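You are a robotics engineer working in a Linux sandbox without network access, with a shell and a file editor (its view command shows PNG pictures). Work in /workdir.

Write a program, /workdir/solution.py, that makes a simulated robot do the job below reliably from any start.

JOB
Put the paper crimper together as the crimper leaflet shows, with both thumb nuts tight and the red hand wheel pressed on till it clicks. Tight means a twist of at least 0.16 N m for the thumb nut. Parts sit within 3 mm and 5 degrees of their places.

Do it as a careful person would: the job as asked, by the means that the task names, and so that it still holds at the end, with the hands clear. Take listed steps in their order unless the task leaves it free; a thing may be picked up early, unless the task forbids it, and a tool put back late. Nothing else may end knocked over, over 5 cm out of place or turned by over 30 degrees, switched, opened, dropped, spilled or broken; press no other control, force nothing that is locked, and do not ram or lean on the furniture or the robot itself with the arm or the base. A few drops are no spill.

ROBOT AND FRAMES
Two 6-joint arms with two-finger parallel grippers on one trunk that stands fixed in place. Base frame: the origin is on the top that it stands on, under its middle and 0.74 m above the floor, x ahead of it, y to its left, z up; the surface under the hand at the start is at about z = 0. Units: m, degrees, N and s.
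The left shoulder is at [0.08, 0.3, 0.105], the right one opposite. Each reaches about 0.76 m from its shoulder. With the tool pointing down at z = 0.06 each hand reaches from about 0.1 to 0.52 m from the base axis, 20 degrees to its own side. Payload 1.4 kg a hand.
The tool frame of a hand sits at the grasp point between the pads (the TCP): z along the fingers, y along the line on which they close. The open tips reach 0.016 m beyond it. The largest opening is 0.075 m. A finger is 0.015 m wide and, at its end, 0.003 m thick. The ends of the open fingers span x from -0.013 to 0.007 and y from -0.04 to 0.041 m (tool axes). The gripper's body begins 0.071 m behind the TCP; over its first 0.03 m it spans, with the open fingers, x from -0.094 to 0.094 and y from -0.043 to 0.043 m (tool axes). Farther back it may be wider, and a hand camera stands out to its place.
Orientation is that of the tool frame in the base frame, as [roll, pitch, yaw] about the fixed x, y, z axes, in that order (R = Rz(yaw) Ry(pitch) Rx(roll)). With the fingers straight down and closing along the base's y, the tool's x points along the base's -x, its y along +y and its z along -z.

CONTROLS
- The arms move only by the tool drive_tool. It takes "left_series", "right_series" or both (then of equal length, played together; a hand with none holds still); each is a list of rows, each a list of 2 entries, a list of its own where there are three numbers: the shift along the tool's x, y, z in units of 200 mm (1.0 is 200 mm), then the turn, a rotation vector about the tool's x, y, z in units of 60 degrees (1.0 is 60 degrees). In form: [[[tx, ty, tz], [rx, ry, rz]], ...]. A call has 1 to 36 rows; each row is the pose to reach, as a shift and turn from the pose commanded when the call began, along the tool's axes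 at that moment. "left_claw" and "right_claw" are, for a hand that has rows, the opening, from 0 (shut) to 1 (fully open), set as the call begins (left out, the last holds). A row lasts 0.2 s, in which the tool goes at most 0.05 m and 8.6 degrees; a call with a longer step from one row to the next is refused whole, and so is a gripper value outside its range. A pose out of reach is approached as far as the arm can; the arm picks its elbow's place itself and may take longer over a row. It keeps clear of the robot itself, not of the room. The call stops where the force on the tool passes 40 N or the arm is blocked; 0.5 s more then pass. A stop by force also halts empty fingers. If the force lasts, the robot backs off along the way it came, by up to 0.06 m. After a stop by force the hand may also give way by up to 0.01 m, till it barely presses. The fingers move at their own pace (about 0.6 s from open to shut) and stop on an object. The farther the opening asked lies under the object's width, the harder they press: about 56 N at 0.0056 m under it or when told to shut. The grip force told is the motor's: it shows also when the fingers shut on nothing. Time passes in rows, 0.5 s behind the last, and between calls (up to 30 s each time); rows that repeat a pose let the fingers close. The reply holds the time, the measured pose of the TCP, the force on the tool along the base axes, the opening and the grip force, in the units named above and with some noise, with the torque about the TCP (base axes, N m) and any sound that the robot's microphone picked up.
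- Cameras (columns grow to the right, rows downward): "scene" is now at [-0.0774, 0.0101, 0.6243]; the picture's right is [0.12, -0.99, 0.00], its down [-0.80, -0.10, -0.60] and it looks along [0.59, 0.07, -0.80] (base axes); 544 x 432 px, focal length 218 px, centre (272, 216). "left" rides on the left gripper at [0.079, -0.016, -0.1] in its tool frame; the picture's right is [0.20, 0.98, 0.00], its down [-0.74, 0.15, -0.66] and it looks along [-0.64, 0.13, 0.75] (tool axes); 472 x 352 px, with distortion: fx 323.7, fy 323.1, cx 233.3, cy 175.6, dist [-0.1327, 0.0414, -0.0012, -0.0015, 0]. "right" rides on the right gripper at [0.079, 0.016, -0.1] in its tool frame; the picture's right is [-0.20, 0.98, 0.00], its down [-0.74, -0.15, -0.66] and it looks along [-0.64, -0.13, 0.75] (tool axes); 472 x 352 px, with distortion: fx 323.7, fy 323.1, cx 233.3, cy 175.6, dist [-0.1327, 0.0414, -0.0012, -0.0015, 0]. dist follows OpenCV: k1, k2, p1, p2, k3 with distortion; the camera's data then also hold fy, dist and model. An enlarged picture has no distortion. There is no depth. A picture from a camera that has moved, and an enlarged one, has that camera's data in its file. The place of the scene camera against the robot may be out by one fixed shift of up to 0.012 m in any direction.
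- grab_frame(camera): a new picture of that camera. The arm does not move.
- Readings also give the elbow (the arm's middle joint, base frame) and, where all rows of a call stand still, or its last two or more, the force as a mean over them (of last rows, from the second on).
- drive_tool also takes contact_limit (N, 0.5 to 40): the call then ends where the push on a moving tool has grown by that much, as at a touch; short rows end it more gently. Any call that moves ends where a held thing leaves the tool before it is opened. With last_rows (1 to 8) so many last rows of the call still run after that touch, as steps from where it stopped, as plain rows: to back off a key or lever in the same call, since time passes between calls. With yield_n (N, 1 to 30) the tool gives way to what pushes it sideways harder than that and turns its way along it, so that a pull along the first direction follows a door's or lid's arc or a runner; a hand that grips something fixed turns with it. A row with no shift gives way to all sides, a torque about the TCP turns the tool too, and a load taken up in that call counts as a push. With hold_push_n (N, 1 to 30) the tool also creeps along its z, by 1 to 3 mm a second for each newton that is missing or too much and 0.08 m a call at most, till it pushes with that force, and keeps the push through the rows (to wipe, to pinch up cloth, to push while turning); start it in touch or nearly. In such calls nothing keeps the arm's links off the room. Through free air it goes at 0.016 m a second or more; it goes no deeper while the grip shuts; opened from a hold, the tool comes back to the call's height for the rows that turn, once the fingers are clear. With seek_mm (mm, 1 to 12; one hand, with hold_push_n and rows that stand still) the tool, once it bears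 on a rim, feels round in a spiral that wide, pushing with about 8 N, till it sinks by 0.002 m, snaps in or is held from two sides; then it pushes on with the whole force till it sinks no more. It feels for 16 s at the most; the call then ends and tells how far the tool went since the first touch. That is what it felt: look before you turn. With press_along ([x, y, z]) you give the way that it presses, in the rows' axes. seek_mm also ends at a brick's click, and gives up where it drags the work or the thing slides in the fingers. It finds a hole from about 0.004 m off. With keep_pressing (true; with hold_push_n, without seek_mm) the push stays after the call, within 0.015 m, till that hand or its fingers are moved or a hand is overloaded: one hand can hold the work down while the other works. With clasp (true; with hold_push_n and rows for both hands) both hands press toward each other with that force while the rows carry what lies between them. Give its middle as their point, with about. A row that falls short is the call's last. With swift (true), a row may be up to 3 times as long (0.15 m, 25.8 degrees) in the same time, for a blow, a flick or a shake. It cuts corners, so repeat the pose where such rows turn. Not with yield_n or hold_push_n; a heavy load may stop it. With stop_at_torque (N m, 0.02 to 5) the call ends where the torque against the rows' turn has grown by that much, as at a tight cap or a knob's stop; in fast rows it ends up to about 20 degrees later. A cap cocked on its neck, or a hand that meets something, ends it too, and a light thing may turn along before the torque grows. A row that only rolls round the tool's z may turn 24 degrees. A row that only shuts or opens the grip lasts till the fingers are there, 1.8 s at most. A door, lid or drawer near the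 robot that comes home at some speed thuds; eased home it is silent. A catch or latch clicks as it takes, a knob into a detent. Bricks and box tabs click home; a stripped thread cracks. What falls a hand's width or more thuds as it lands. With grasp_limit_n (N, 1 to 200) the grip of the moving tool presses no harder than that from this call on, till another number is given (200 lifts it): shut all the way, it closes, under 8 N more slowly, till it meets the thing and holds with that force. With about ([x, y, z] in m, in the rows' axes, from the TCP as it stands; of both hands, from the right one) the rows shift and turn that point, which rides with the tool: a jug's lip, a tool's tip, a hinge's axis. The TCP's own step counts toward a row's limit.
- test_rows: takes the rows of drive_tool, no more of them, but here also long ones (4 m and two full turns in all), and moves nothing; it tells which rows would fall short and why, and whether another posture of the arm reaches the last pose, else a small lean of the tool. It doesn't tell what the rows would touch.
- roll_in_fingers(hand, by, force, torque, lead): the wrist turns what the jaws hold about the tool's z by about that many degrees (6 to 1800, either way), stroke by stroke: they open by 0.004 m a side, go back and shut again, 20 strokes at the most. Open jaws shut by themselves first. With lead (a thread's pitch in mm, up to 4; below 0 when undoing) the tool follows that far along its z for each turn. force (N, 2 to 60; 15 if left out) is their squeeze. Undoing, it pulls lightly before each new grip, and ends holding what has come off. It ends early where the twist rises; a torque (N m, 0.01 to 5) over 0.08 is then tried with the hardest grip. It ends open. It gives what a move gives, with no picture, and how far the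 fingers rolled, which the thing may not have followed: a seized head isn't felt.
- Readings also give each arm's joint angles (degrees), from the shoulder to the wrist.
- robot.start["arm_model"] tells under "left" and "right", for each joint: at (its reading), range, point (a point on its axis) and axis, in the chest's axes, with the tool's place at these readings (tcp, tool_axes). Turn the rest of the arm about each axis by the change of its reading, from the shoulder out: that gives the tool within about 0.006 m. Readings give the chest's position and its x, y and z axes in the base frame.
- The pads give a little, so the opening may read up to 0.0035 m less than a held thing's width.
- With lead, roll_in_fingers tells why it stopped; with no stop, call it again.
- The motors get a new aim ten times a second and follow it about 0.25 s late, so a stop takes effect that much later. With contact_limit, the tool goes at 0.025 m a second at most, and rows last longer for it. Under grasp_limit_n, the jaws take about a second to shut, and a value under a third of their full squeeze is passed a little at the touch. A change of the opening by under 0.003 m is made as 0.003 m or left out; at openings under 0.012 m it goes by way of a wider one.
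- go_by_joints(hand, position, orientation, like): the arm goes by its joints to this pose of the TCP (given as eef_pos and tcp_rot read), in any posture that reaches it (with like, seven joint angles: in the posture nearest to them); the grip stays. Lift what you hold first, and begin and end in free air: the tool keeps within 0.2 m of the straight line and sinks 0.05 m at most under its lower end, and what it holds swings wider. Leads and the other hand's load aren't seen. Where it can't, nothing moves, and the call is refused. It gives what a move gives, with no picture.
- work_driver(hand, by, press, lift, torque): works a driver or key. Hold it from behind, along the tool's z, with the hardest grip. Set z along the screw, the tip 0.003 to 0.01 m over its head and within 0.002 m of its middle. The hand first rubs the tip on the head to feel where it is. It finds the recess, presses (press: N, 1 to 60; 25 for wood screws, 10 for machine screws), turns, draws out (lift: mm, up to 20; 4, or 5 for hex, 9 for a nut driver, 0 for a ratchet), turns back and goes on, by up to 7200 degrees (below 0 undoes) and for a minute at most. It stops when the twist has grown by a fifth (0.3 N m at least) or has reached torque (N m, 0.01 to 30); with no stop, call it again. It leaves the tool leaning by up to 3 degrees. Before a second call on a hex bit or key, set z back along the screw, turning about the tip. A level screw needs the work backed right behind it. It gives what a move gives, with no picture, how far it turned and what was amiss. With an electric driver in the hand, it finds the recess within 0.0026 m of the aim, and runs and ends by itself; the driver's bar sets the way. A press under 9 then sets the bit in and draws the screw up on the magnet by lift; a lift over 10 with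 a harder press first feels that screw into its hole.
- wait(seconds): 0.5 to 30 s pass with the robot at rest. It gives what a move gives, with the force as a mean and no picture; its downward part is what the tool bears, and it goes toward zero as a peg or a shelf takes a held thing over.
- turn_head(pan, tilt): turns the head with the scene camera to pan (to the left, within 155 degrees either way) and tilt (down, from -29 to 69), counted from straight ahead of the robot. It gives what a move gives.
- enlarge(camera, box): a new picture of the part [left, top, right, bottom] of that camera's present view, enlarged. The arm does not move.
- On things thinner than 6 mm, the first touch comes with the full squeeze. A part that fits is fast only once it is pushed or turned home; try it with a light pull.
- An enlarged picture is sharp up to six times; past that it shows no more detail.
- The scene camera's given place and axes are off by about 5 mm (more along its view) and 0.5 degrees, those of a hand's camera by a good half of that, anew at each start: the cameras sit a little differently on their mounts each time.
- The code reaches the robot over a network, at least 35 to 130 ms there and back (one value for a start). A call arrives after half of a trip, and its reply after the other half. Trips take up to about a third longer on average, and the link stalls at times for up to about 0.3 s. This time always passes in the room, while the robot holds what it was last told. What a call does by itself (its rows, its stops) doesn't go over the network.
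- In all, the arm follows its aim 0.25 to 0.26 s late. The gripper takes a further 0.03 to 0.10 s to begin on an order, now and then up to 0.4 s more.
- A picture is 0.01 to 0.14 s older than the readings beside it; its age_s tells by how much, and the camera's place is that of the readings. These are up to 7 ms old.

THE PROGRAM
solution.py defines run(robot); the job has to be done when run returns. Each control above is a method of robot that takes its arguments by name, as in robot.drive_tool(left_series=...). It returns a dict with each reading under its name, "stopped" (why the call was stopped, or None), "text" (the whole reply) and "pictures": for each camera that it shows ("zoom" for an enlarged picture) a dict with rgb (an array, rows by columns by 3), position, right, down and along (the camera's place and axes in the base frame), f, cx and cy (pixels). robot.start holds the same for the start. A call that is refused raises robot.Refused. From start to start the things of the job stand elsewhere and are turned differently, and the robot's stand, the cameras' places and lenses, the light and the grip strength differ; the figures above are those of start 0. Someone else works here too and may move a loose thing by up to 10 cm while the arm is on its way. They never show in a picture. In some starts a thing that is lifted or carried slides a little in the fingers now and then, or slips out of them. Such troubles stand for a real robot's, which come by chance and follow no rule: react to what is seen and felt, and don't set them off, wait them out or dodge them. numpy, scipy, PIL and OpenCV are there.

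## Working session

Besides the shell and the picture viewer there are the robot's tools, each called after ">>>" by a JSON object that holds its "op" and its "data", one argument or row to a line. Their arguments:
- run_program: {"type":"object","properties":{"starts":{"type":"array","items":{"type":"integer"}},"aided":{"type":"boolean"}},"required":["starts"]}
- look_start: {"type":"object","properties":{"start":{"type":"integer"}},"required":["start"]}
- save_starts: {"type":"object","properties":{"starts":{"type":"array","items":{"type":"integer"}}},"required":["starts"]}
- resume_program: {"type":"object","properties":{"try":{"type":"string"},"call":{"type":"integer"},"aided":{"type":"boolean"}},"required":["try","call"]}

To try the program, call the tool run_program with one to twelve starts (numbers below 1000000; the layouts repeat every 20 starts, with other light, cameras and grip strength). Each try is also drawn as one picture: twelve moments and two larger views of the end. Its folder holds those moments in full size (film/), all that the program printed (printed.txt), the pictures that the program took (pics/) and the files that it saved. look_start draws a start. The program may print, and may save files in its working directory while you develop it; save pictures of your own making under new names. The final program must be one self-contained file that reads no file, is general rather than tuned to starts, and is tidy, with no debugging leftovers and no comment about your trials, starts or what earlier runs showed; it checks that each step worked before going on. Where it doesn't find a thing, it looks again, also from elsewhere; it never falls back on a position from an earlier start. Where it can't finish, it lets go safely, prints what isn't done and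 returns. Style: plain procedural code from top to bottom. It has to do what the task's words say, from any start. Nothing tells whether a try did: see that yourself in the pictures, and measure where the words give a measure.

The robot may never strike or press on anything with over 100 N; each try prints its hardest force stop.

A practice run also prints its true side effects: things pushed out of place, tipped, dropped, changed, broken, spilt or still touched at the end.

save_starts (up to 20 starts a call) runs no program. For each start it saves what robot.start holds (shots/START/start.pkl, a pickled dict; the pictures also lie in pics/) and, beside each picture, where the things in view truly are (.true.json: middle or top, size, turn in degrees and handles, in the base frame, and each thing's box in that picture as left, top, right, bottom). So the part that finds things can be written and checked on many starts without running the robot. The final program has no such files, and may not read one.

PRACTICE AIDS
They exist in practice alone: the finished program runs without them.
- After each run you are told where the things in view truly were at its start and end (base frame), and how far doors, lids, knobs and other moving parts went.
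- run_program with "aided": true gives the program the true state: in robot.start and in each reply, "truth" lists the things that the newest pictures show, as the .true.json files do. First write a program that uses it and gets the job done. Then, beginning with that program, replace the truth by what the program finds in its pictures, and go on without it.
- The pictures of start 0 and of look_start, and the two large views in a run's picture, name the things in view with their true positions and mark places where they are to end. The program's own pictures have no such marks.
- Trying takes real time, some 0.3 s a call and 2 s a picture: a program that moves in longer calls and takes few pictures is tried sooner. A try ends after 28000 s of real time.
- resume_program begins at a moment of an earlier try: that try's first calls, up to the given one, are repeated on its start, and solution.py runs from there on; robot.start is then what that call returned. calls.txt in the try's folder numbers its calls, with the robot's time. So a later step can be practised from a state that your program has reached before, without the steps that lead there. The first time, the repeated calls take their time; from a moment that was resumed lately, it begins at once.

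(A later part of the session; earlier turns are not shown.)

```bash
cd /workdir; cat src/50_arm.py src/55_look.py
```

```text
# ---------------------------------------------------------------- where a hand truly is

FULL_OPENING = 75 * MM
PLAY = np.array([0.16, 0, 0, 0, 0.11, 0.08]) * DEG
FRICTION = np.array([0.62, 1.15, 0.9, 0.9, 0.85, 0.77]) * DEG
STIFFNESS = np.array([80, 80, 80, 10, 10, 10])
JERK = np.array([0.15, 0.25, 0.2, 0.15, 0.15, 0.15]) * DEG
WANDER = np.array([0.12, 0.1, 0.1, 0.15, 0.12, 0.15]) * DEG


def read_pose(reading, name):
    return pose(reading[name + "_eef_pos"], Rotation.from_euler("xyz", reading[name + "_tcp_rot"], degrees=True).as_matrix())


def make_arm(start, name):
    """The errors are those of the joints' zeros, of the arm's foot, of the tool and of the joints' passing give."""
    chain, T = chain_of(start, name), read_pose(start, name)
    tool, q = frame(T), joints_for(chain, T)
    doubt = np.r_[np.array([0.5, 0.5, 0.6, 4, 1.5, 2]) * DEG, spread(15, 0.7), spread(2, 0.4), WANDER]
    arm = Record(name=name, side=1 if name == "left" else -1, chain=chain, tool=tool, q=q, command=T, play=np.zeros(6),
                 lead=np.array([-FRICTION, FRICTION]), errors=np.zeros(24), doubt=np.diag(doubt ** 2), opening=FULL_OPENING,
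                 camera=frame(inverse(T) @ camera_pose(start["pictures"][name]), tool), held=None, touching=False,
                 jaws=[frame(pose(s * FULL_OPENING / 2 * Y), tool) for s in SIDES])
    arm.things = list(zip(FINGERS + KNUCKLES, arm.jaws * 2)) + [(PALMS[arm.side], tool), (LENS, arm.camera)]
    return arm


def hand_at(arm, T, opening):
    jaws = [frame(T @ pose(s * opening / 2 * Y)) for s in SIDES]
    return list(zip(FINGERS + KNUCKLES, jaws * 2)) + [(PALMS[arm.side], frame(T)), (LENS, frame(T @ arm.camera.pose))]


def links(arm):
    """Rough shapes of the upper arm and the forearm."""
    _, axes, points = forward(arm.chain, arm.q)
    ways = [unit(points[j + 1] - points[j]) for j in (1, 2)]
    return [(LINK, frame(pose(points[j], np.c_[axes[j], np.cross(way, axes[j]), way]))) for j, way in zip((1, 2), ways)]


def foot_error(arm):
    return own_step(pose(arm.chain.points[0]), arm.errors[6:12]) @ pose(-arm.chain.points[0])


def joint_error(arm):
    return arm.errors[:6] + arm.errors[18:] + arm.play


def true_pose(arm, q):
    return own_step(foot_error(arm) @ forward(arm.chain, q + joint_error(arm))[0], arm.errors[12:18])


def readings_for(arm, T):
    """The joint readings at which the tool truly has this pose."""
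    q = joints_for(arm.chain, inverse(foot_error(arm)) @ T @ inverse(own_step(np.eye(4), arm.errors[12:18])))
    return None if q is None else q - joint_error(arm)


def learn_pose(arm, cover):
    """Kalman step on the arm's errors from the tool's pose as pictures have just corrected it, with its covariance."""
    seen, before = arm.tool.pose, arm.errors
    axes = np.kron(np.eye(2), seen[:3, :3])
    arm.doubt[18:, 18:] += arm.touching * np.diag(4 * WANDER) ** 2
    noise = 3 * axes @ cover[:6, :6] @ axes.T + np.diag(spread(0.08, 0.04) ** 2)
    for _ in range(3):
        T = true_pose(arm, arm.q)
        joints, foot = tool_rates(arm.chain, arm.q + joint_error(arm)), np.eye(6)
        foot[:3, 3:] = np.cross(np.eye(3), T[:3, 3] - arm.chain.points[0]).T
        rates = np.hstack([joints, foot, np.kron(np.eye(2), T[:3, :3]), joints])
        gain = arm.doubt @ rates.T @ np.linalg.inv(rates @ arm.doubt @ rates.T + noise)
        arm.errors = before + gain @ (gap(T, seen) + rates @ (arm.errors - before))
    arm.doubt = arm.doubt - gain @ rates @ arm.doubt


def take_reading(arm, reading):
    q = joints_for(arm.chain, read_pose(reading, arm.name))
    kept = np.r_[np.ones(18), np.exp(-np.abs(q - arm.q) / (2 * DEG))]
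    arm.errors = arm.errors * kept
    arm.doubt = arm.doubt * np.outer(kept, kept) + np.diag(np.r_[np.full(18, 1e-9), WANDER ** 2 * (1.1 - kept[18:] ** 2)])
    arm.play = np.clip(arm.play - (q - arm.q), -PLAY, PLAY)
    arm.q, arm.opening, arm.reading = q, reading[arm.name + "_grip_width"], read_pose(reading, arm.name)
    arm.tool.pose = true_pose(arm, q)
    for s, jaw in zip(SIDES, arm.jaws):
        jaw.pose = pose(s * arm.opening / 2 * Y)


# ---------------------------------------------------------------- moving against the joints' friction

def call(cell, control, **arguments):
    reply = getattr(cell.robot, control)(**arguments)
    if "left_eef_pos" in reply:
        for arm in cell.arms:
            take_reading(arm, reply)
    cell.clicks += any(sound in reply.get("text", "") for sound in ("snap", "click"))
    return reply


def drive(cell, arm, aims, **options):
    """Sends the commanded poses as rows and keeps track of the command; returns the last reply."""
    for first in range(0, len(aims), 36):
        steps = [own_gap(arm.command, T) for T in aims[first:first + 36]]
        rows = [[list(step[:3] / 0.2), list(step[3:] / DEG / 60)] for step in steps]
        reply = call(cell, "drive_tool", **{arm.name + "_series": rows}, **options)
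        arm.command = arm.reading if reply["stopped"] else aims[first:first + 36][-1]
        if reply["stopped"]:
            break
    return reply


def follow(cell, arm, path, pause=0, **options):
    """After so many still rows, leads the joints through the readings, each ahead by its friction, and then slackens."""
    q, lead, way = arm.q, arm.lead.mean(0), np.zeros(6)
    aims = [q + lead] * pause
    for target in path:
        way = np.where(np.abs(target - q) > 0.02 * DEG, np.sign(target - q), way)
        q, lead = target, arm.lead.mean(0) + way * (arm.lead[1] - arm.lead[0]) / 2
        aims.append(q + lead)
    aims += [q + lead] * 3 + [q + arm.lead.mean(0)]
    poses = [arm.command]
    for aim in aims:
        step = gap(poses[-1], forward(arm.chain, aim)[0])
        count = int(max(np.linalg.norm(step[:3]) / 0.045, np.linalg.norm(step[3:]) / (8 * DEG))) + 1
        poses += [stepped(poses[-1], step * (k + 1) / count) for k in range(count)]
    reply = drive(cell, arm, poses[1:], **options)
    if not (arm.touching or reply["stopped"]):
        short = np.clip(q - arm.q, -0.6 * DEG, 0.6 * DEG) * (way != 0)
        arm.lead += short * np.where(np.outer([-1, 1], way) > 0, 0.6, 0.25)
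        arm.lead = np.clip(arm.lead, np.array([-FRICTION, FRICTION]) - DEG, np.array([-FRICTION, FRICTION]) + DEG)
    return reply


def between(arm, q0, q1, pace):
    """Readings from q0 to q1 that start and end softly, at about pace metres a row."""
    length = max(np.abs(q1 - q0).max() * 0.22, np.linalg.norm(gap(true_pose(arm, q0), true_pose(arm, q1))[:3]))
    count = int(1.4 * length / pace) + 1
    return [q0 + (q1 - q0) * (0.5 - 0.5 * np.cos(np.pi * (k + 1) / count)) for k in range(count)]


def slide(cell, arm, T, pace=0.008, **options):
    """Moves the tool in a straight line."""
    start = true_pose(arm, arm.q)
    step = gap(start, T)
    count = int(max(np.linalg.norm(step[:3]), 0.15 * np.linalg.norm(step[3:])) / pace) + 1
    path = [readings_for(arm, stepped(start, step * (k + 1) / count)) for k in range(count)]
    return follow(cell, arm, [within_limits(arm, q) for q in path if q is not None] or [arm.q], **options)


def within_limits(arm, q):
    return np.clip(q, arm.chain.limits[:, 0] + 2 * DEG, arm.chain.limits[:, 1] - 2 * DEG)


def key_rates(arm, key):
    """How a frame that rides on the tool moves, along its own axes, for a unit turn of each joint."""
    T, rates = true_pose(arm, arm.q), tool_rates(arm.chain, arm.q + joint_error(arm))
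    rates[:3] += np.cross(rates[3:].T, T[:3, :3] @ key[:3, 3]).T
    return np.kron(np.eye(2), (T @ key)[:3, :3].T) @ rates


def nudge(cell, arm, key, miss, tolerance):
    """Takes out a small miss with as few joints as will do, since each joint that moves jerks a little."""
    rates, miss, choices = key_rates(arm, key) / tolerance[:, None], miss / tolerance, []
    for bits in range(1, 64):
        used = (bits >> np.arange(6)) % 2 == 1
        A = rates * used
        by = np.linalg.solve(A.T @ A + np.eye(6) / (4 * DEG) ** 2, A.T @ miss)
        choices.append((((miss - A @ by) ** 2).sum() + 0.5 * ((A * JERK) ** 2).sum(), bits, by))
    follow(cell, arm, [within_limits(arm, arm.q + min(choices)[2])])


def settle(cell, arm, key, goal, tolerance, tries=6):
    """Nudges till, going by the joints' readings, the key frame is at the goal."""
    for _ in range(tries):
        miss = own_gap(true_pose(arm, arm.q) @ key, goal)
        if (np.abs(miss) < tolerance).all():
            break
        nudge(cell, arm, key, miss, tolerance)


def lean(cell, arm, force):
    """Tenses the joints' springs till the tool, where something holds it, bears on that with this force."""
    q0 = joints_for(arm.chain, arm.command)
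    q1 = arm.q + arm.lead.mean(0) + tool_rates(arm.chain, arm.q)[:3].T @ force / STIFFNESS
    return drive(cell, arm, [forward(arm.chain, q0 + (q1 - q0) * min(1, k / 6))[0] for k in range(1, 9)])


def claw(arm, opening):
    return {arm.name + "_claw": float(np.clip(opening / FULL_OPENING, 0, 1))}


def set_opening(cell, arm, opening):
    drive(cell, arm, [arm.command] * 3, **claw(arm, opening))


# ---------------------------------------------------------------- looking

def mat_colour_in(view, guess):
    """The cutting mat's colour: the cluster of pixels next to the guess, or the guess if too little mat shows."""
    colours, found = view.chroma[::3, ::3].reshape(-1, 3), np.array(guess)
    for _ in range(4):
        near = (np.abs(colours - found) < [0.07, 0.12, 0.6]).all(1)
        if near.mean() < 0.04:
            return np.array(guess)
        found = np.median(colours[near], axis=0)
    return found if (np.abs(found - guess) < [0.1, 0.13, 1]).all() else np.array(guess)


def photo(cell, arm=None, points=None):
    """A view from a hand's camera, or else the scene camera, enlarged so far as still to show the points."""
    name, node = (arm.name, arm.camera) if arm else ("scene", cell.eye)
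    lens = cell.lenses[name]
    middle, half = lens.size / 2, lens.size / 2
    if points is not None:
        uv = pixels(lens, carry(inverse(world(node)), points))
        half = lens.size / 2 * np.clip(((uv.max(0) - uv.min(0)) / lens.size).max(), 1 / 6, 1)
        middle = np.clip((uv.max(0) + uv.min(0)) / 2, half, lens.size - half)
    corners = [int(round(v)) for v in np.r_[middle - half, middle + half]]
    picture = call(cell, "enlarge", camera=name, box=corners)["pictures"]["zoom"]
    robot = [thing for other in cell.arms for thing in (other.things[:-1] if other is arm else other.things + links(other))]
    view = make_view(picture, node, cell.mat_colour, robot)
    lens.mat_colour = mat_colour_in(view, lens.mat_colour)
    sort_colours(view, lens.mat_colour)
    return view


def around(point, radius):
    return np.asarray(point) + radius * np.vstack([np.eye(3), -np.eye(3)])


def find_board(cell, picture):
    """Finds the board in the scene camera's picture and corrects that camera's pose by it."""
    view = make_view(picture, cell.eye, (0, 0, 0))
    grid = np.stack(np.meshgrid(np.arange(0.05, 0.65, 0.004), np.arange(-0.6, 0.6, 0.004), MAT_TOP * MM, indexing="ij"), -1)[:, :, 0]
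    colours = sample(view.chroma, project(view, grid))
    greenish = colours[(colours[..., 0] < 0.02) & (colours[..., 0] > -0.3) & (colours[..., 2] > 3.8)]
    cell.mat_colour = np.median(greenish, axis=0)
    sort_colours(view, cell.mat_colour)
    green, best = 1 - 2 * sample(view.tints[WARM], project(view, grid)), (-np.inf,)
    for yaw in range(-24, 25, 3):
        local = np.stack(np.meshgrid(*[np.arange(-80, 81) * 4 * MM] * 2, 0, indexing="ij"), -1)[:, :, 0] @ turn(Z, yaw)
        outside = np.maximum(np.abs(local[..., 0] - 32 * MM) - 125 * MM, np.abs(local[..., 1]) - 274 * MM)
        score = cv2.filter2D(green, -1, np.float32(np.where(outside < 0, 1, 0) - 2 * ((outside > 0) & (outside < 0.02))))
        best = max(best, (score.max(), yaw, tuple(grid.reshape(-1, 3)[score.argmax()] * [1, 1, 0])))
    cell.board.pose = pose(best[2], turn(Z, best[1]))
    for lens in cell.lenses.values():
        lens.mat_colour = cell.mat_colour
    views = [photo(cell, None, carry(cell.board.pose, form.edges[:, :3] * 1.25)) for form in (MAT, STAND)]
    fit(views, cell.fixture[:2], cell.fixture, [(cell.board, sliding(8, 3))], rough=True)
    for size in (1, 0.3):
        fit(views, cell.fixture, cell.fixture, [(cell.eye, size * spread(8, 0.6))])
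    cell.stand.pose, cell.stand.parent = cell.board.pose, None
    return support(views, cell.fixture[:1], cell.fixture)[0] > 0.5


def surroundings(cell):
    return cell.fixture + [part.thing for part in cell.parts if part.known]


def learn_mount(cell, arm):
    """Corrects the hand camera's place on its mount by the open fingers."""
    views = [photo(cell, arm), photo(cell, arm, box(-25, 8, -48, 48, -12, 18) @ arm.tool.pose[:3, :3].T + arm.tool.pose[:3, 3])]
    for view in views:
        view.tints[DARK] = ramp(np.percentile(view.chroma[..., 2], 75) - view.chroma[..., 2], 0.2, 0.5)
    fit(views, arm.things[:2], [], [(arm.camera, spread(3, 0.3))], rough=True)
    return min(support(views, [thing], [])[0] for thing in arm.things[:2]) > 0.5


def locate_hand(cell, arm):
    """Finds the hand's true pose from the stand and the board, however far off the arm's readings are."""
    views, others = [photo(cell, arm)], surroundings(cell)
    fit(views, cell.fixture[:2], others, [(arm.tool, spread(10, 2.8))], rough=True)
    cover = fit(views, cell.fixture, others, [(arm.tool, spread(2.5, 0.7))])
    share, count = support(views, cell.fixture[:1], others)
    if share > 0.6 and count > 60:
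        learn_pose(arm, cover)
    arm.tool.pose = true_pose(arm, arm.q)
    return share > 0.6 and count > 60


def make_cell(robot):
    start, board = robot.start, frame(np.eye(4))
    stand = frame(np.eye(4), board)
    lenses = {name: Record(f=p["f"], centre=np.array([p["cx"], p["cy"]]), size=np.array(p["rgb"].shape[1::-1]))
              for name, p in start["pictures"].items()}
    return Record(robot=robot, board=board, stand=stand, eye=frame(camera_pose(start["pictures"]["scene"])), lenses=lenses,
                  clicks=0, parts=make_parts(), arms=[make_arm(start, name) for name in ("left", "right")],
                  fixture=[(STAND, stand), (MAT, board), (STUDS, stand), (RAILS, board), (PEGS, board)],
                  room=[(RISERS, board), (CHOCKS, board), (BOARD, board), (TABLE, board), (LEAFLET, board),
                        (TRUNK, frame(np.eye(4)))])
```

```bash
cd /workdir; cat src/60_find.py src/65_plan.py
```

```text
# ---------------------------------------------------------------- finding the loose parts

def plane_grid(xs, ys, z):
    return np.stack(np.meshgrid(xs, ys, z, indexing="ij"), -1)[:, :, 0]


WORK_AREA = plane_grid(np.arange(-200, 168, 2.5), np.arange(-380, 381, 2.5), 20) * MM


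def resting(cell, part, axes, place):
    """The part with these axes, lying at this place on the mat or the table."""
    x, y, _ = carry(inverse(cell.board.pose), place) / MM
    floor = MAT_TOP * MM if -93 < x < 157 and abs(y) < 285 else 0
    return pose((place[0], place[1], floor - (part.form.corners @ axes[2]).min()), axes)


def likely_places(cell, view, part, others):
    """Places where the view shows a patch of the part's material that no known thing accounts for."""
    grid, eye = carry(cell.board.pose, WORK_AREA), world(view.frame)[:3, 3]
    uv = project(view, grid)
    beyond = eye + (grid - eye) * (eye[2] - 11 * MM) / (eye[2] - 20 * MM)
    tint = sample(view.tints[part.form.tint], uv) * in_view(view, uv)
    covered = np.zeros(tint.shape, np.uint8)
    covered[tint > 0.05] = hidden(beyond[tint > 0.05], eye, others + view.robot)
    tint *= 1 - cv2.dilate(covered, np.ones((3, 3)))
    width = 0.25 * np.sort(np.ptp(part.form.corners, axis=0))[1] / (2.5 * MM)
    patch = cv2.GaussianBlur(tint, (0, 0), width) - 0.7 * cv2.GaussianBlur(tint, (0, 0), 3 * width)
    places = []
    while patch.max() > 0.12 and len(places) < 12:
        places.append(grid.reshape(-1, 3)[patch.argmax()])
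        patch[np.linalg.norm(grid - places[-1], axis=2) < max(0.02, 0.5 * part.radius)] = 0
    return places


def likely_poses(cell, view, part, place, rest):
    """Poses of that rest near the place, with how well the outline of each fits the part's material; best first."""
    eye, found = world(view.frame)[:3, 3], []
    width = max(1.8 * MM * view.f / np.linalg.norm(place - eye), 1.5)
    tint = cv2.GaussianBlur(view.tints[part.form.tint], (0, 0), width / 2)
    reach = max(0.012, 0.45 * part.radius)
    shifts = plane_grid(*[np.arange(-reach, reach, 2 * MM)] * 2, 0).reshape(-1, 3)
    for yaw in np.arange(0, 1 if abs(rest[2] @ part.round_about) > 0.9 else 360, min(12, 0.4 / part.radius)):
        T = resting(cell, part, turn(Z, yaw) @ rest, place)
        T[:3, 3] = eye + (place - eye) * (T[2, 3] - eye[2]) / (place[2] - eye[2])
        line = outline(view, (part.form, frame(T)), [])
        k = np.flatnonzero(line.rim)
        k = k[::len(k) // 90 + 1]
        if len(k) > 10:
            uv = line.uv[k] + (project(view, T[:3, 3] + shifts) - project(view, T[:3, 3]))[:, None]
            score = (sample(tint, uv - width * line.normal[k]) - sample(tint, uv + width * line.normal[k])).mean(1)
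            found.append((score.max(), shifted(T, shifts[score.argmax()])))
    return sorted(found, key=lambda item: -item[0])


def looseness(part, shift, tilt):
    """A part's spread. A turn about its own axis shows only on the lobed wheel; for the others it is left out."""
    return spread(shift, np.where(part.round_about, 7 if part.form is WHEEL else 1e-4, tilt))


def set_down(cell, part, eye):
    """Shifts the part a little along the line of sight, so that it just bears on what is under it."""
    way, things = unit(part.frame.pose[:3, 3] - eye), obstacles(cell, part)
    shifts = np.arange(-12, 8.1, 1) * MM
    costs = [(by / 5) ** 2 + distance([(part.form, frame(shifted(part.frame.pose, by * way)))], things) ** 2 for by in shifts]
    part.frame.pose = shifted(part.frame.pose, shifts[np.argmin(costs)] * way)


def best_pose(cell, view, part, place, others):
    """Fits the most likely distinct poses of each rest and leaves the part at the best one; returns its support."""
    best = (0, part.frame.pose)
    for k, rest in enumerate(part.rests):
        tried = []
        for _, T in likely_poses(cell, view, part, place, rest):
            if len(tried) < 3 and not any(np.abs(gap(T @ S, old)[3:]).max() < 20 * DEG for old in tried for S in part.twins):
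                tried.append(T)
                level = frame(pose(T[:3, 3]))
                flat = (level, spread(4, (0.2, 0.2, 0.01 if abs(rest[2] @ part.round_about) > 0.9 else 7)))
                part.frame.pose, part.frame.parent = pose(axes=T[:3, :3]), level
                for free, doubt in ((flat, 0), ((part.frame, looseness(part, 3, 7)), 0.06)):
                    fit([view], [part.thing], others, [free], rounds=(12, 8, 5, 3))
                    part.frame.pose, part.frame.parent = world(part.frame), None
                    share, count = support([view], [part.thing], others)
                    score = share * min(count / 30, 1) - 0.03 * (k > 0) - doubt
                    best = max(best, (score, part.frame.pose), key=lambda item: item[0])
    part.frame.pose = best[1]
    return best[0]


def face_by_bore(view, wheel, others):
    """The wheel's outline is the same either way round; its bore faces the camera only if the view shows it there."""
    T = wheel.frame.pose
    facing = T[:3, 1] @ unit(world(view.frame)[:3, 3] - T[:3, 3])
    toward, away = [T, T @ pose(axes=turn(Z, 180))][::1 if facing > 0 else -1]
    if abs(facing) < 0.3:
        wheel.frame.pose = toward if toward[1, 1] > 0 else away
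    else:
        share, count = support([view], [(BORE, frame(toward))], [thing for thing in others if thing is not wheel.thing])
        wheel.frame.pose = T if count < 12 else toward if share > 0.6 else away


def search(cell, part, view, arm=None):
    """Looks for the part in a wide view, then in enlarged ones; sets and tells whether it is known."""
    part.known = False
    others = surroundings(cell)
    places = [max((item for rest in part.rests for item in likely_poses(cell, view, part, place, rest)),
                  key=lambda item: item[0], default=(0, None)) for place in likely_places(cell, view, part, others)]
    for score, T in sorted(places, key=lambda item: -item[0])[:3]:
        if score > 0.15 and not part.known:
            close = photo(cell, arm, around(T[:3, 3], 1.4 * part.radius + 0.01))
            if best_pose(cell, close, part, T[:3, 3], others) > 0.65:
                set_down(cell, part, world(close.frame)[:3, 3])
                part.known = True
                if part.form is WHEEL:
                    face_by_bore(close, part, others)
    return part.known


def survey(cell, wanted):
    """Brings the loose parts' poses up to date with the scene camera, and searches for the wanted ones that are missing."""
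    wide = photo(cell, None, carry(cell.board.pose, WORK_AREA.reshape(-1, 3)))
    close = photo(cell, None, carry(cell.stand.pose, STAND.corners * 1.2))
    fit([wide, close], cell.fixture, surroundings(cell), [(cell.board, sliding(1, 0.3)), (cell.stand, sliding(2, 1.5))])
    for part in cell.parts:
        if part.known and not part.placed:
            before, (share, count) = part.frame.pose, support([wide], [part.thing], surroundings(cell))
            if share < 0.6 and count > 15 and not search(cell, part, wide):
                part.frame.pose, part.known = before, True
    for part in wanted:
        if not part.known:
            search(cell, part, wide)


# ---------------------------------------------------------------- planning grips

HOVER, GAP = 40 * MM, 4 * MM


def obstacles(cell, without=None):
    return cell.room + [thing for thing in surroundings(cell) if without is None or thing is not without.thing]


def hand_clearance(arm, T, opening, things):
    """The gap round the fingers, or round the bulky rest of the hand less a margin for its rough shape."""
    hand = hand_at(arm, T, opening)
    return min(distance(hand[:2], things), distance(hand[2:], things) - 4 * MM)


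def make_route(poses, pitches, fuss, doubt=0):
    """Poses that a part is to pass; fuss weighs the hand's pitch, and doubt (mm) widens the margins.

    The ways found to hold the part there are remembered.
    """
    return Record(poses=poses, pitches=pitches, fuss=fuss, doubt=doubt, reached={}, cleared={})


def lift_route(T, doubt=0):
    return make_route([shifted(T, share * HOVER * Z) for share in (0, 0.35, 1)], (-52, 15, 65), 0.3, doubt)


def seat_of(cell, step, height=0.0):
    """The part's pose at this height before its seat."""
    return cell.stand.pose @ pose(step.seat - height * step.way) @ step.twin


def route_of(cell, step):
    """The part's way to its seat; a nut is also turned there, both ways."""
    poses = [seat_of(cell, step, height) for height in (0, step.entry / 2, step.entry + GAP, step.entry + 0.02)]
    turns = (25, -70) if step.name == "thumb nut" else ()
    return make_route(poses + [poses[0] @ pose(axes=turn(Z, by)) for by in turns], step.pitches, 1)


def hold_cost(arm, route, hold):
    """How awkward it is to follow the route with the tool at this pose on the part."""
    T, (least, best, most) = route.poses[0] @ hold, route.pitches
    pitch, slack = np.arctan2(-T[2, 0], -T[2, 2]) / DEG, 90
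    if abs(T[2, 1]) > 0.7 or not least - 1 < pitch < most + 1:
        return np.inf
    for P in route.poses:
        slack = min(slack, leeway(arm.chain, readings_for(arm, P @ hold)))
        if slack < 3 + 2 * route.doubt:
            return np.inf
    return ((max(0, 15 - slack) / 6) ** 2 + (T[2, 1] / 0.25) ** 2 + route.fuss * ((pitch - best) / 18) ** 2
            + 4 * np.linalg.norm(T[:3, 3] - arm.chain.points[0]))


def reached(arm, part, grip, route):
    """The part's twins, cheapest first, with which the arm follows the route in this grip."""
    if (arm.name, id(grip)) not in route.reached:
        ways = [(hold_cost(arm, route, S @ grip.pose), S) for S in part.twins]
        route.reached[arm.name, id(grip)] = sorted([way for way in ways if way[0] < np.inf], key=lambda way: way[0])
    return route.reached[arm.name, id(grip)]


def cleared(arm, part, grip, route, things):
    """The first of those twins, with the widest opening, at which the hand touches nothing."""
    ways = (Record(cost=cost + extra, twin=S, opening=grip.width + spare)
            for cost, S in reached(arm, part, grip, route) for extra, spare in enumerate((0.016, 0.011, 0.007))
            if all(hand_clearance(arm, T @ S @ grip.pose, grip.width + spare, things) > (1 + route.doubt) * MM
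                   for T in route.poses))
    if (arm.name, id(grip)) not in route.cleared:
        route.cleared[arm.name, id(grip)] = next(ways, None)
    return route.cleared[arm.name, id(grip)]


def plan(cell, part, start, goal):
    """The best arm and grip to take the part on the start route and lay it down on the goal route, or None."""
    things, options, best = obstacles(cell, part), [], None
    routes = sorted([start, goal], key=lambda route: np.ptp(route.pitches))
    for arm in cell.arms:
        for grip in part.grips:
            if all(route.cleared.get((arm.name, id(grip)), True) and reached(arm, part, grip, route) for route in routes):
                options.append((grip.cost + sum(reached(arm, part, grip, route)[0][0] for route in routes), arm, grip))
    for least, arm, grip in sorted(options, key=lambda option: option[0]):
        if best and least >= best.cost:
            break
        take = cleared(arm, part, grip, start, things)
        put = take and cleared(arm, part, grip, goal, things)
        if put and (not best or grip.cost + take.cost + put.cost < best.cost):
            best = Record(cost=grip.cost + take.cost + put.cost, part=part, arm=arm, grip=grip, take=take, put=put,
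                          start=start.poses[0], goal=goal.poses[0])
    return best


def free_spots(cell, part):
    """Open places on the mat or the table that the scene camera sees, the handiest first."""
    things = obstacles(cell, part)
    disc = plane_grid(*[np.arange(-90, 91, 4) * MM] * 2, 13 * MM).reshape(-1, 3)
    disc = disc[np.linalg.norm(disc[:, :2], axis=1) < part.radius + 6 * MM]
    spots = []
    for place in carry(cell.board.pose, plane_grid(np.arange(-170, 131, 20), np.arange(-240, 241, 20), 0).reshape(-1, 3) * MM):
        points = place + disc
        on_mat = depth_outside(points * [1, 1, 0.2], [(BOARD, cell.board)]) < 0
        if on_mat.all() == on_mat.any() and depth_outside(points, things).min() > 0:
            if not hidden(points, cell.eye.pose[:3, 3], things).any():
                room = min(depth_outside(place + (disc - disc.mean(0)) * 2 + 0.03 * Z, things).min(), 0.01)
                spots.append((0.2 * (not on_mat.any()) + abs(place[1]) + abs(place[0] - 0.3) - 10 * room, place))
    chosen = []
    for _, place in sorted(spots, key=lambda spot: spot[0]):
        if all(np.linalg.norm(place - other) > 0.075 for other in chosen):
            chosen.append(place)
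    return chosen[:12]


def stages_of(cell, part, count):
    """Routes to lay the part down by: upright or so little tilted that it rights itself, and then on its side."""
    spots = free_spots(cell, part) if count else []
    upright = [np.eye(3)] + [turn(X, 11)] * (len(part.rests) > 1)
    return [[lift_route(resting(cell, part, turn(Z, yaw) @ rest, place), 1.5) for place in spots for rest in rests
             for yaw in range(0, 1 if abs(rest[2] @ part.round_about) > 0.99 else 360, 30)]
            for rests in (upright, part.rests[1:2])[:count]]


def first_move(cell, part, start, goal, stages):
    """The first move on the way to the goal by one of each list of stages, or None."""
    if not stages:
        return plan(cell, part, start, goal)
    found = []
    for rank, stage in enumerate(stages[-1]):
        way = plan(cell, part, start, stage)
        onward = way and first_move(cell, part, stage, goal, stages[:-1])
        if onward:
            way.cost += onward.cost + 0.02 * rank
            found.append(way)
        if len(found) >= 12 / len(stages) ** 3:
            break
    return min(found, key=lambda way: way.cost, default=None)


def choose(cell, step, parts):
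    """The best move for one of these like parts: straight to the seat, or else to a handier pose on the table."""
    starts = [lift_route(world(part.frame)) for part in parts]
    for count in range(3):
        ways = [first_move(cell, part, start, route_of(cell, step), stages_of(cell, part, count))
                for part, start in zip(parts, starts)]
        if any(ways):
            best = min(filter(None, ways), key=lambda way: way.cost)
            best.direct = count == 0
            return best
    return None


# ---------------------------------------------------------------- travelling

def other_arm(cell, arm):
    return next(other for other in cell.arms if other is not arm)


def way_clearance(cell, arm, path):
    """The gap round the hand and what it holds at each of the readings."""
    things = obstacles(cell, arm.held) + other_arm(cell, arm).things
    for q in path:
        T = true_pose(arm, q)
        load = [(arm.held.form, frame(T @ arm.held.frame.pose))] if arm.held else []
        yield distance(hand_at(arm, T, arm.opening) + load, things)


def arch(arm, q0, q1, height, pace):
    """Readings from q0 to q1, with the shoulder raised on the way so far as to keep the tool at this height."""
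    path, span = [], np.abs(q1 - q0).max() + 1e-9
    for q in between(arm, q0, q1, pace):
        place, share = true_pose(arm, q)[:3, 3], np.abs(q - q0).max() / span
        rise = max(height - place[2], 0) * min(1, 4 * share, 4 * (1 - share))
        path.append(within_limits(arm, q - np.eye(6)[1] * rise / max(np.linalg.norm((place - arm.chain.points[0])[:2]), 0.2)))
    return path


def travel(cell, arm, goal, **options):
    """Takes the tool to the goal by the lowest way that keeps clear: up, across and down."""
    start, end = true_pose(arm, arm.q), readings_for(arm, goal)
    if end is None:
        return False
    ends = [arm.q, within_limits(arm, end)]
    needed, best = [min(room, 0.015) - 2 * MM for room in way_clearance(cell, arm, ends)], (-np.inf, None)
    for height in (0, 0.08, 0.11, 0.14, 0.17, 0.2, 0.24):
        legs = [[readings_for(arm, shifted(T, rise * Z)) for rise in np.arange(height - T[2, 3], 0, -0.015)[::-1]]
                for T in (start, goal)]
        up, down = ([q] + [within_limits(arm, p) for p in leg if p is not None] for q, leg in zip(ends, legs))
        fine, path = (up[1:] + arch(arm, up[-1], down[-1], height, pace) + down[-2::-1] for pace in (0.015, 0.032))
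        places = np.array([true_pose(arm, q)[:3, 3] for q in fine])
        limit = np.minimum(0.015, np.min([n + 0.15 * np.linalg.norm(places - T[:3, 3], axis=1)
                                          for n, T in zip(needed, (start, goal))], axis=0))
        worst = min(room - least for room, least in zip(way_clearance(cell, arm, fine), limit))
        best = max(best, (worst, path), key=lambda item: item[0])
        if worst >= 0:
            break
    return best[0] > -0.008 and not follow(cell, arm, best[1], **options)["stopped"]


def park(cell, arm):
    goal = pose((0.28, 0.42 * arm.side, 0.15), hand_axes(25 * arm.side, 15))
    if np.linalg.norm(gap(arm.tool.pose, goal)[:3]) > 0.03:
        travel(cell, arm, goal)
```

```bash
cd /workdir; cat src/70_handle.py src/75_fasten.py
```

```text
# ---------------------------------------------------------------- taking a part

def calibrate(cell, arm):
    """Learns the arm's errors by looks at the stand from well clear of it."""
    found = 0
    for x, y, z, heading in ((-30, 190, 150, 80), (-110, 100, 140, 35), (20, 180, 110, 100), (-70, 170, 170, 60)):
        goal = pose(np.array([x, y * arm.side, z]) * MM, hand_axes(-heading * arm.side, 22))
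        if found < 3 and travel(cell, arm, cell.stand.pose @ goal):
            found += locate_hand(cell, arm)
    return found > 0


def squared(T):
    """A part's pose in the tool once the pads have centred it and turned it flat against them."""
    axis = T[:3, np.abs(T[1, :3]).argmax()]
    return pose(T[:3, 3] * [1, 0, 1], spin(np.cross(axis * np.sign(axis[1]), Y)) @ T[:3, :3])


def play_of(arm, part, size):
    """How far a part may be from its supposed pose; between the pads it can hardly shift across or turn against them."""
    if arm.held is not part:
        return looseness(part, 1.5 * size, 2 * size)
    across = part.frame.pose[1, :3] ** 2
    return looseness(part, size * (1.5 - 1.1 * across), size * (0.5 + 2.5 * across))


def look(cell, arm, part, points):
    """Fits the hand and the part to pictures from the hand's and the scene camera; tells whether they bear it out."""
    views, others = [photo(cell, arm), photo(cell, arm, points), photo(cell, None, points)], surroundings(cell)
    held = arm.held is part
    nodes, before = (arm.tool, part.frame, cell.stand), (true_pose(arm, arm.q), part.frame.pose, cell.stand.pose)
    for size in (1, 2.5):
        arm.tool.pose, part.frame.pose, cell.stand.pose = before[0], squared(before[1]) if held else before[1], before[2]
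        hand, own = (arm.tool, size * spread(2.5, 0.7)), (part.frame, play_of(arm, part, size))
        if size > 1:
            fit(views[:1], cell.fixture + [part.thing] * (not held), others, [hand], rough=True)
            fit(views[::2], [part.thing], others, [own], rough=True)
        free, things = [hand, own, (cell.stand, sliding(0.3, 0.2))], cell.fixture + [part.thing]
        cover = fit(views, things, others, free, rounds=(14, 9, 5, 3), coarse=views[::2])
        (share, count), (fixed_share, fixed_count) = (support(views[:2], group, others) for group in ([part.thing], cell.fixture))
        if share > 0.65 and count > 30 and (fixed_share > 0.5 or fixed_count < 80):
            learn_pose(arm, cover)
            if not held:
                part.frame.pose = true_pose(arm, arm.q) @ inverse(arm.tool.pose) @ part.frame.pose
            arm.tool.pose = true_pose(arm, arm.q)
            return True
    for node, T in zip(nodes, before):
        node.pose = T
    return False


def look_at(cell, arm, part):
    return look(cell, arm, part, around(world(part.frame)[:3, 3], part.radius + 0.012))


def sight(cell, arm, part):
    """Looks at a lying part from close by; where it isn't as supposed, searches the hand's view for it."""
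    if not look_at(cell, arm, part):
        locate_hand(cell, arm)
        part.known = search(cell, part, photo(cell, arm), arm) and look_at(cell, arm, part)
    if part.known and part.form is WHEEL:
        face_by_bore(photo(cell, arm), part, surroundings(cell))
    return part.known


def is_near(part, T, shift, tilt):
    """Whether the part lies within so many mm and degrees of the pose; a turn about its own axis doesn't count."""
    miss = own_gap(T, world(part.frame))
    return np.linalg.norm(miss[:3]) < shift * MM and np.linalg.norm(miss[3:] * (1 - part.round_about)) < tilt * DEG


def holds(arm):
    return arm.held is not None and -5 * MM < arm.opening - arm.width < 3 * MM


def close_on(cell, way):
    """Shuts the fingers; the part then rides on the tool."""
    arm, part = way.arm, way.part
    drive(cell, arm, [arm.command] * 3, grasp_limit_n=200, **claw(arm, 0))
    arm.held, arm.width, arm.touching = part, way.grip.width, True
    part.frame.pose, part.frame.parent = squared(inverse(arm.tool.pose) @ part.frame.pose @ way.take.twin), arm.tool


def release(arm):
    if arm.held:
        arm.held.frame.pose, arm.held.frame.parent, arm.held = world(arm.held.frame), None, None


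def let_go(cell, arm, opening):
    release(arm)
    set_opening(cell, arm, opening)


def withdraw(cell, arm, by):
    slide(cell, arm, shifted(arm.tool.pose, by))
    arm.touching = False


def take(cell, way):
    """Comes down on the part, looking at each stage, grips and lifts it; tells whether the hand holds it."""
    arm, part, hold = way.arm, way.part, way.take.twin @ way.grip.pose
    if not travel(cell, arm, shifted(way.start @ hold, HOVER * Z), **claw(arm, way.take.opening)):
        return False
    for rise in (0.35 * HOVER, 0, None):
        if not (sight(cell, arm, part) and is_near(part, way.start, 9, 8)):
            return False
        if rise is not None and slide(cell, arm, shifted(part.frame.pose @ hold, rise * Z))["stopped"]:
            return False
    settle(cell, arm, np.eye(4), part.frame.pose @ hold, spread((1.5, 1.5, 1.2), 2.5), 3)
    close_on(cell, way)
    if not holds(arm):
        let_go(cell, arm, way.take.opening)
        part.known = False
    withdraw(cell, arm, HOVER * Z)
    return holds(arm)


def lay_down(cell, arm, T, opening):
    """Sets the held part down softly at this pose; tells whether it stayed in the hand till then."""
    part = arm.held
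    if not travel(cell, arm, shifted(T, HOVER * Z) @ inverse(part.frame.pose)):
        return False
    for rise in (12 * MM, 4 * MM, -2.5 * MM):
        if arm.opening < 3 * MM:
            return False
        look_at(cell, arm, part)
        arm.touching = rise < 0
        slide(cell, arm, shifted(T, rise * Z) @ inverse(part.frame.pose), 0.004)
    let_go(cell, arm, opening)
    withdraw(cell, arm, HOVER * Z)
    sight(cell, arm, part)
    return True


def put_back(cell, way):
    """Frees the hand: the part goes back to where it lay on the table, or else to a free spot."""
    arm, part = way.arm, way.part
    things = obstacles(cell, part)
    for route in [lift_route(way.start)] * int(way.start[2, 3] < 0.04) + stages_of(cell, part, 1)[0]:
        put = cleared(arm, part, way.grip, route, things)
        if put and (lay_down(cell, arm, route.poses[0] @ put.twin, put.opening) or arm.opening < 3 * MM):
            return


# ---------------------------------------------------------------- fitting a part

def key_of(step):
    return pose(step.key @ step.twin[:3, :3])


def miss_of(cell, step, part, height=0.0):
    return own_gap(world(part.frame) @ key_of(step), seat_of(cell, step, height) @ key_of(step))


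def height_of(cell, step, part):
    return (seat_of(cell, step) - world(part.frame))[:3, 3] @ cell.stand.pose[:3, :3] @ step.way


def is_seated(cell, step, part):
    """Whether the part, as last seen, is well within 3 mm and 5 degrees of its seat."""
    return any(is_near(part, seat_of(cell, step) @ S, 2.6, 4) for S in part.twins)


def look_at_fit(cell, arm, step):
    mouth = (seat_of(cell, step, step.entry) @ key_of(step))[:3, 3]
    return look(cell, arm, arm.held, np.vstack([carry(world(arm.held.frame), arm.held.form.corners), around(mouth, 0.025)]))


def align(cell, arm, step, height):
    """Looks and nudges till the held part is in line with its seat, at this height before it."""
    part, arm.touching = arm.held, height < step.entry
    for _ in range(3 if arm.touching else 8):
        if not (holds(arm) and look_at_fit(cell, arm, step)):
            return False
        miss = miss_of(cell, step, part, height)
        if (np.abs(miss) < step.tolerance).all():
            break
        if np.linalg.norm(miss[:3]) > 6 * MM:
            slide(cell, arm, seat_of(cell, step, height + 1.5 * MM) @ inverse(part.frame.pose))
        settle(cell, arm, part.frame.pose @ key_of(step), seat_of(cell, step, height) @ key_of(step), 0.75 * step.tolerance,
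               2 if arm.touching else 6)
    return True


def push(cell, arm, step):
    """Leads the aligned part toward its seat in short moves, and stops where it makes no headway."""
    part, left, arm.touching = arm.held, np.inf, True
    first = np.r_[(GAP + 3 * MM) * step.way @ step.twin[:3, :3], 0, 0, 0]
    nudge(cell, arm, part.frame.pose @ key_of(step), first, step.tolerance * np.r_[1, 1, 1, 3, 3, 3])
    while holds(arm):
        before, left = left, height_of(cell, step, part)
        if before - left < 2 * MM or left < step.stop - 0.5 * MM:
            break
        slide(cell, arm, seat_of(cell, step, max(left - 0.01, step.stop - 2.5 * MM)) @ inverse(part.frame.pose), 0.004)


def back_off(cell, arm, step, by):
    slide(cell, arm, shifted(arm.tool.pose, -by * cell.stand.pose[:3, :3] @ step.way))


def insert(cell, arm, step):
    """Slides the held part in as far as its stop; where it catches, backs off a little, aligns it anew and pushes again."""
    part, height = arm.held, step.entry + GAP
    if not travel(cell, arm, seat_of(cell, step, height + 0.012) @ inverse(part.frame.pose)):
        return False
    for _ in range(6):
        if not align(cell, arm, step, height):
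            return False
        push(cell, arm, step)
        if not holds(arm):
            return False
        look_at_fit(cell, arm, step)
        if height_of(cell, step, part) < step.stop + min(2 * MM, 0.6 * (step.entry - step.stop)):
            return True
        height = min(height_of(cell, step, part), step.entry) + GAP
        back_off(cell, arm, step, GAP)
    return False


# ---------------------------------------------------------------- screwing a nut down

THREAD = 1.0 * MM


def on_nut(cell, step, hold, height, by):
    """The tool's pose on the nut at this height before its seat, turned by so many degrees about the stud."""
    return seat_of(cell, step, height) @ pose(axes=turn(Z, by)) @ hold


def stroke_ends(cell, arm, step, hold, opening):
    """How far the hand can turn about the stud each way."""
    things, ends = obstacles(cell, step.part), []
    for way in (1, -1):
        free = 0
        for by in way * np.arange(5, 91, 5):
            T = on_nut(cell, step, hold, 0, by)
            slack = min(leeway(arm.chain, readings_for(arm, shifted(T, rise * Z))) for rise in (0, step.stop))
            if slack < 6 or hand_clearance(arm, T, opening, things) < MM:
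                break
            free = by
        ends.append(free)
    return ends


def turn_of(cell, arm, step, hold):
    return own_gap(seat_of(cell, step), arm.tool.pose @ inverse(hold))[5] / DEG


def twist(cell, arm, step, hold, height, to, pace, **options):
    """Turns the hand about the stud, pace degrees a row; returns how far it went clockwise and whether it was stopped."""
    start = turn_of(cell, arm, step, hold)
    turns = np.linspace(start, to, int(abs(to - start) / pace) + 2)[1:]
    path = [readings_for(arm, on_nut(cell, step, hold, height, by)) for by in turns]
    reply = follow(cell, arm, [within_limits(arm, q) for q in path if q is not None], **options)
    return start - turn_of(cell, arm, step, hold), reply["stopped"]


def is_tight(cell, arm, step, hold, height):
    """Winds the wrist's spring up by 3 degrees at a time; it bears with over 0.3 N m once the nut yields under 1 of them."""
    for _ in range(12):
        went, stopped = twist(cell, arm, step, hold, height, turn_of(cell, arm, step, hold) - 3, 1.5)
        if went > 2.3 or stopped:
            return False
        if went < 1:
            return True
    return False


def screw(cell, way, step):
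    """Turns the nut down its stud stroke by stroke till it is tight on the plate; tells whether it is."""
    arm, nut, hold, opening = way.arm, way.part, way.grip.pose, way.put.opening
    top, bottom = stroke_ends(cell, arm, step, hold, opening)
    height, unseen, tight = height_of(cell, step, nut), 0, False
    for _ in range(int(3600 / max(top - bottom, 60))):
        sink = 2 * MM if height > step.stop - 0.5 * MM else 0.3 * MM
        arm.touching = True
        went, stopped = twist(cell, arm, step, hold, height - sink, bottom + 6, 6, pause=6, stop_at_torque=0.25,
                              grasp_limit_n=35, **claw(arm, 0))
        if arm.opening < way.grip.width - 6 * MM:
            return False
        height, unseen = max(height - THREAD * went / 360, 0), unseen + went
        tight = bool(stopped) and is_tight(cell, arm, step, hold, height)
        release(arm)
        arm.touching = False
        twist(cell, arm, step, hold, height, turn_of(cell, arm, step, hold) if tight else top, 8, pause=3, **claw(arm, opening))
        if tight or unseen > 500:
            nut.frame.pose = seat_of(cell, step, height)
            if look_at(cell, arm, nut):
                height, unseen = height_of(cell, step, nut), 0
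            if tight and height < 1.5 * MM:
                return True
    return False


# ---------------------------------------------------------------- pressing the wheel on

def brace(cell, arm):
    """Sets the fingertips against the outside of the left post; tells whether they got there."""
    goal = cell.stand.pose @ pose(np.array([0, 62, 58]) * MM, hand_axes(-90, 55)) @ pose(np.array([5.8, 0, -16]) * MM)
    if not travel(cell, arm, shifted(goal, 0.022 * cell.stand.pose[:3, 1]), **claw(arm, 24 * MM)):
        return False
    locate_hand(cell, arm)
    arm.touching = True
    return not slide(cell, arm, goal)["stopped"]


def press(cell, arm, clicks):
    """Presses the wheel on ever harder, with the other hand against the stand, till one more click is heard."""
    along, other = cell.stand.pose[:3, 1], other_arm(cell, arm)
    braced = brace(cell, other)
    for force in (14, 20, 26, 31, 35) if braced else (14, 18):
        if braced:
            lean(cell, other, -max(8, force - 13) * along)
        if lean(cell, arm, force * along)["stopped"] or cell.clicks > clicks:
            break
    for one, force in ((arm, 10), (other, 0), (arm, 0)):
        lean(cell, one, force * along)
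    withdraw(cell, other, 0.025 * along)
    park(cell, other)
    return cell.clicks > clicks
```

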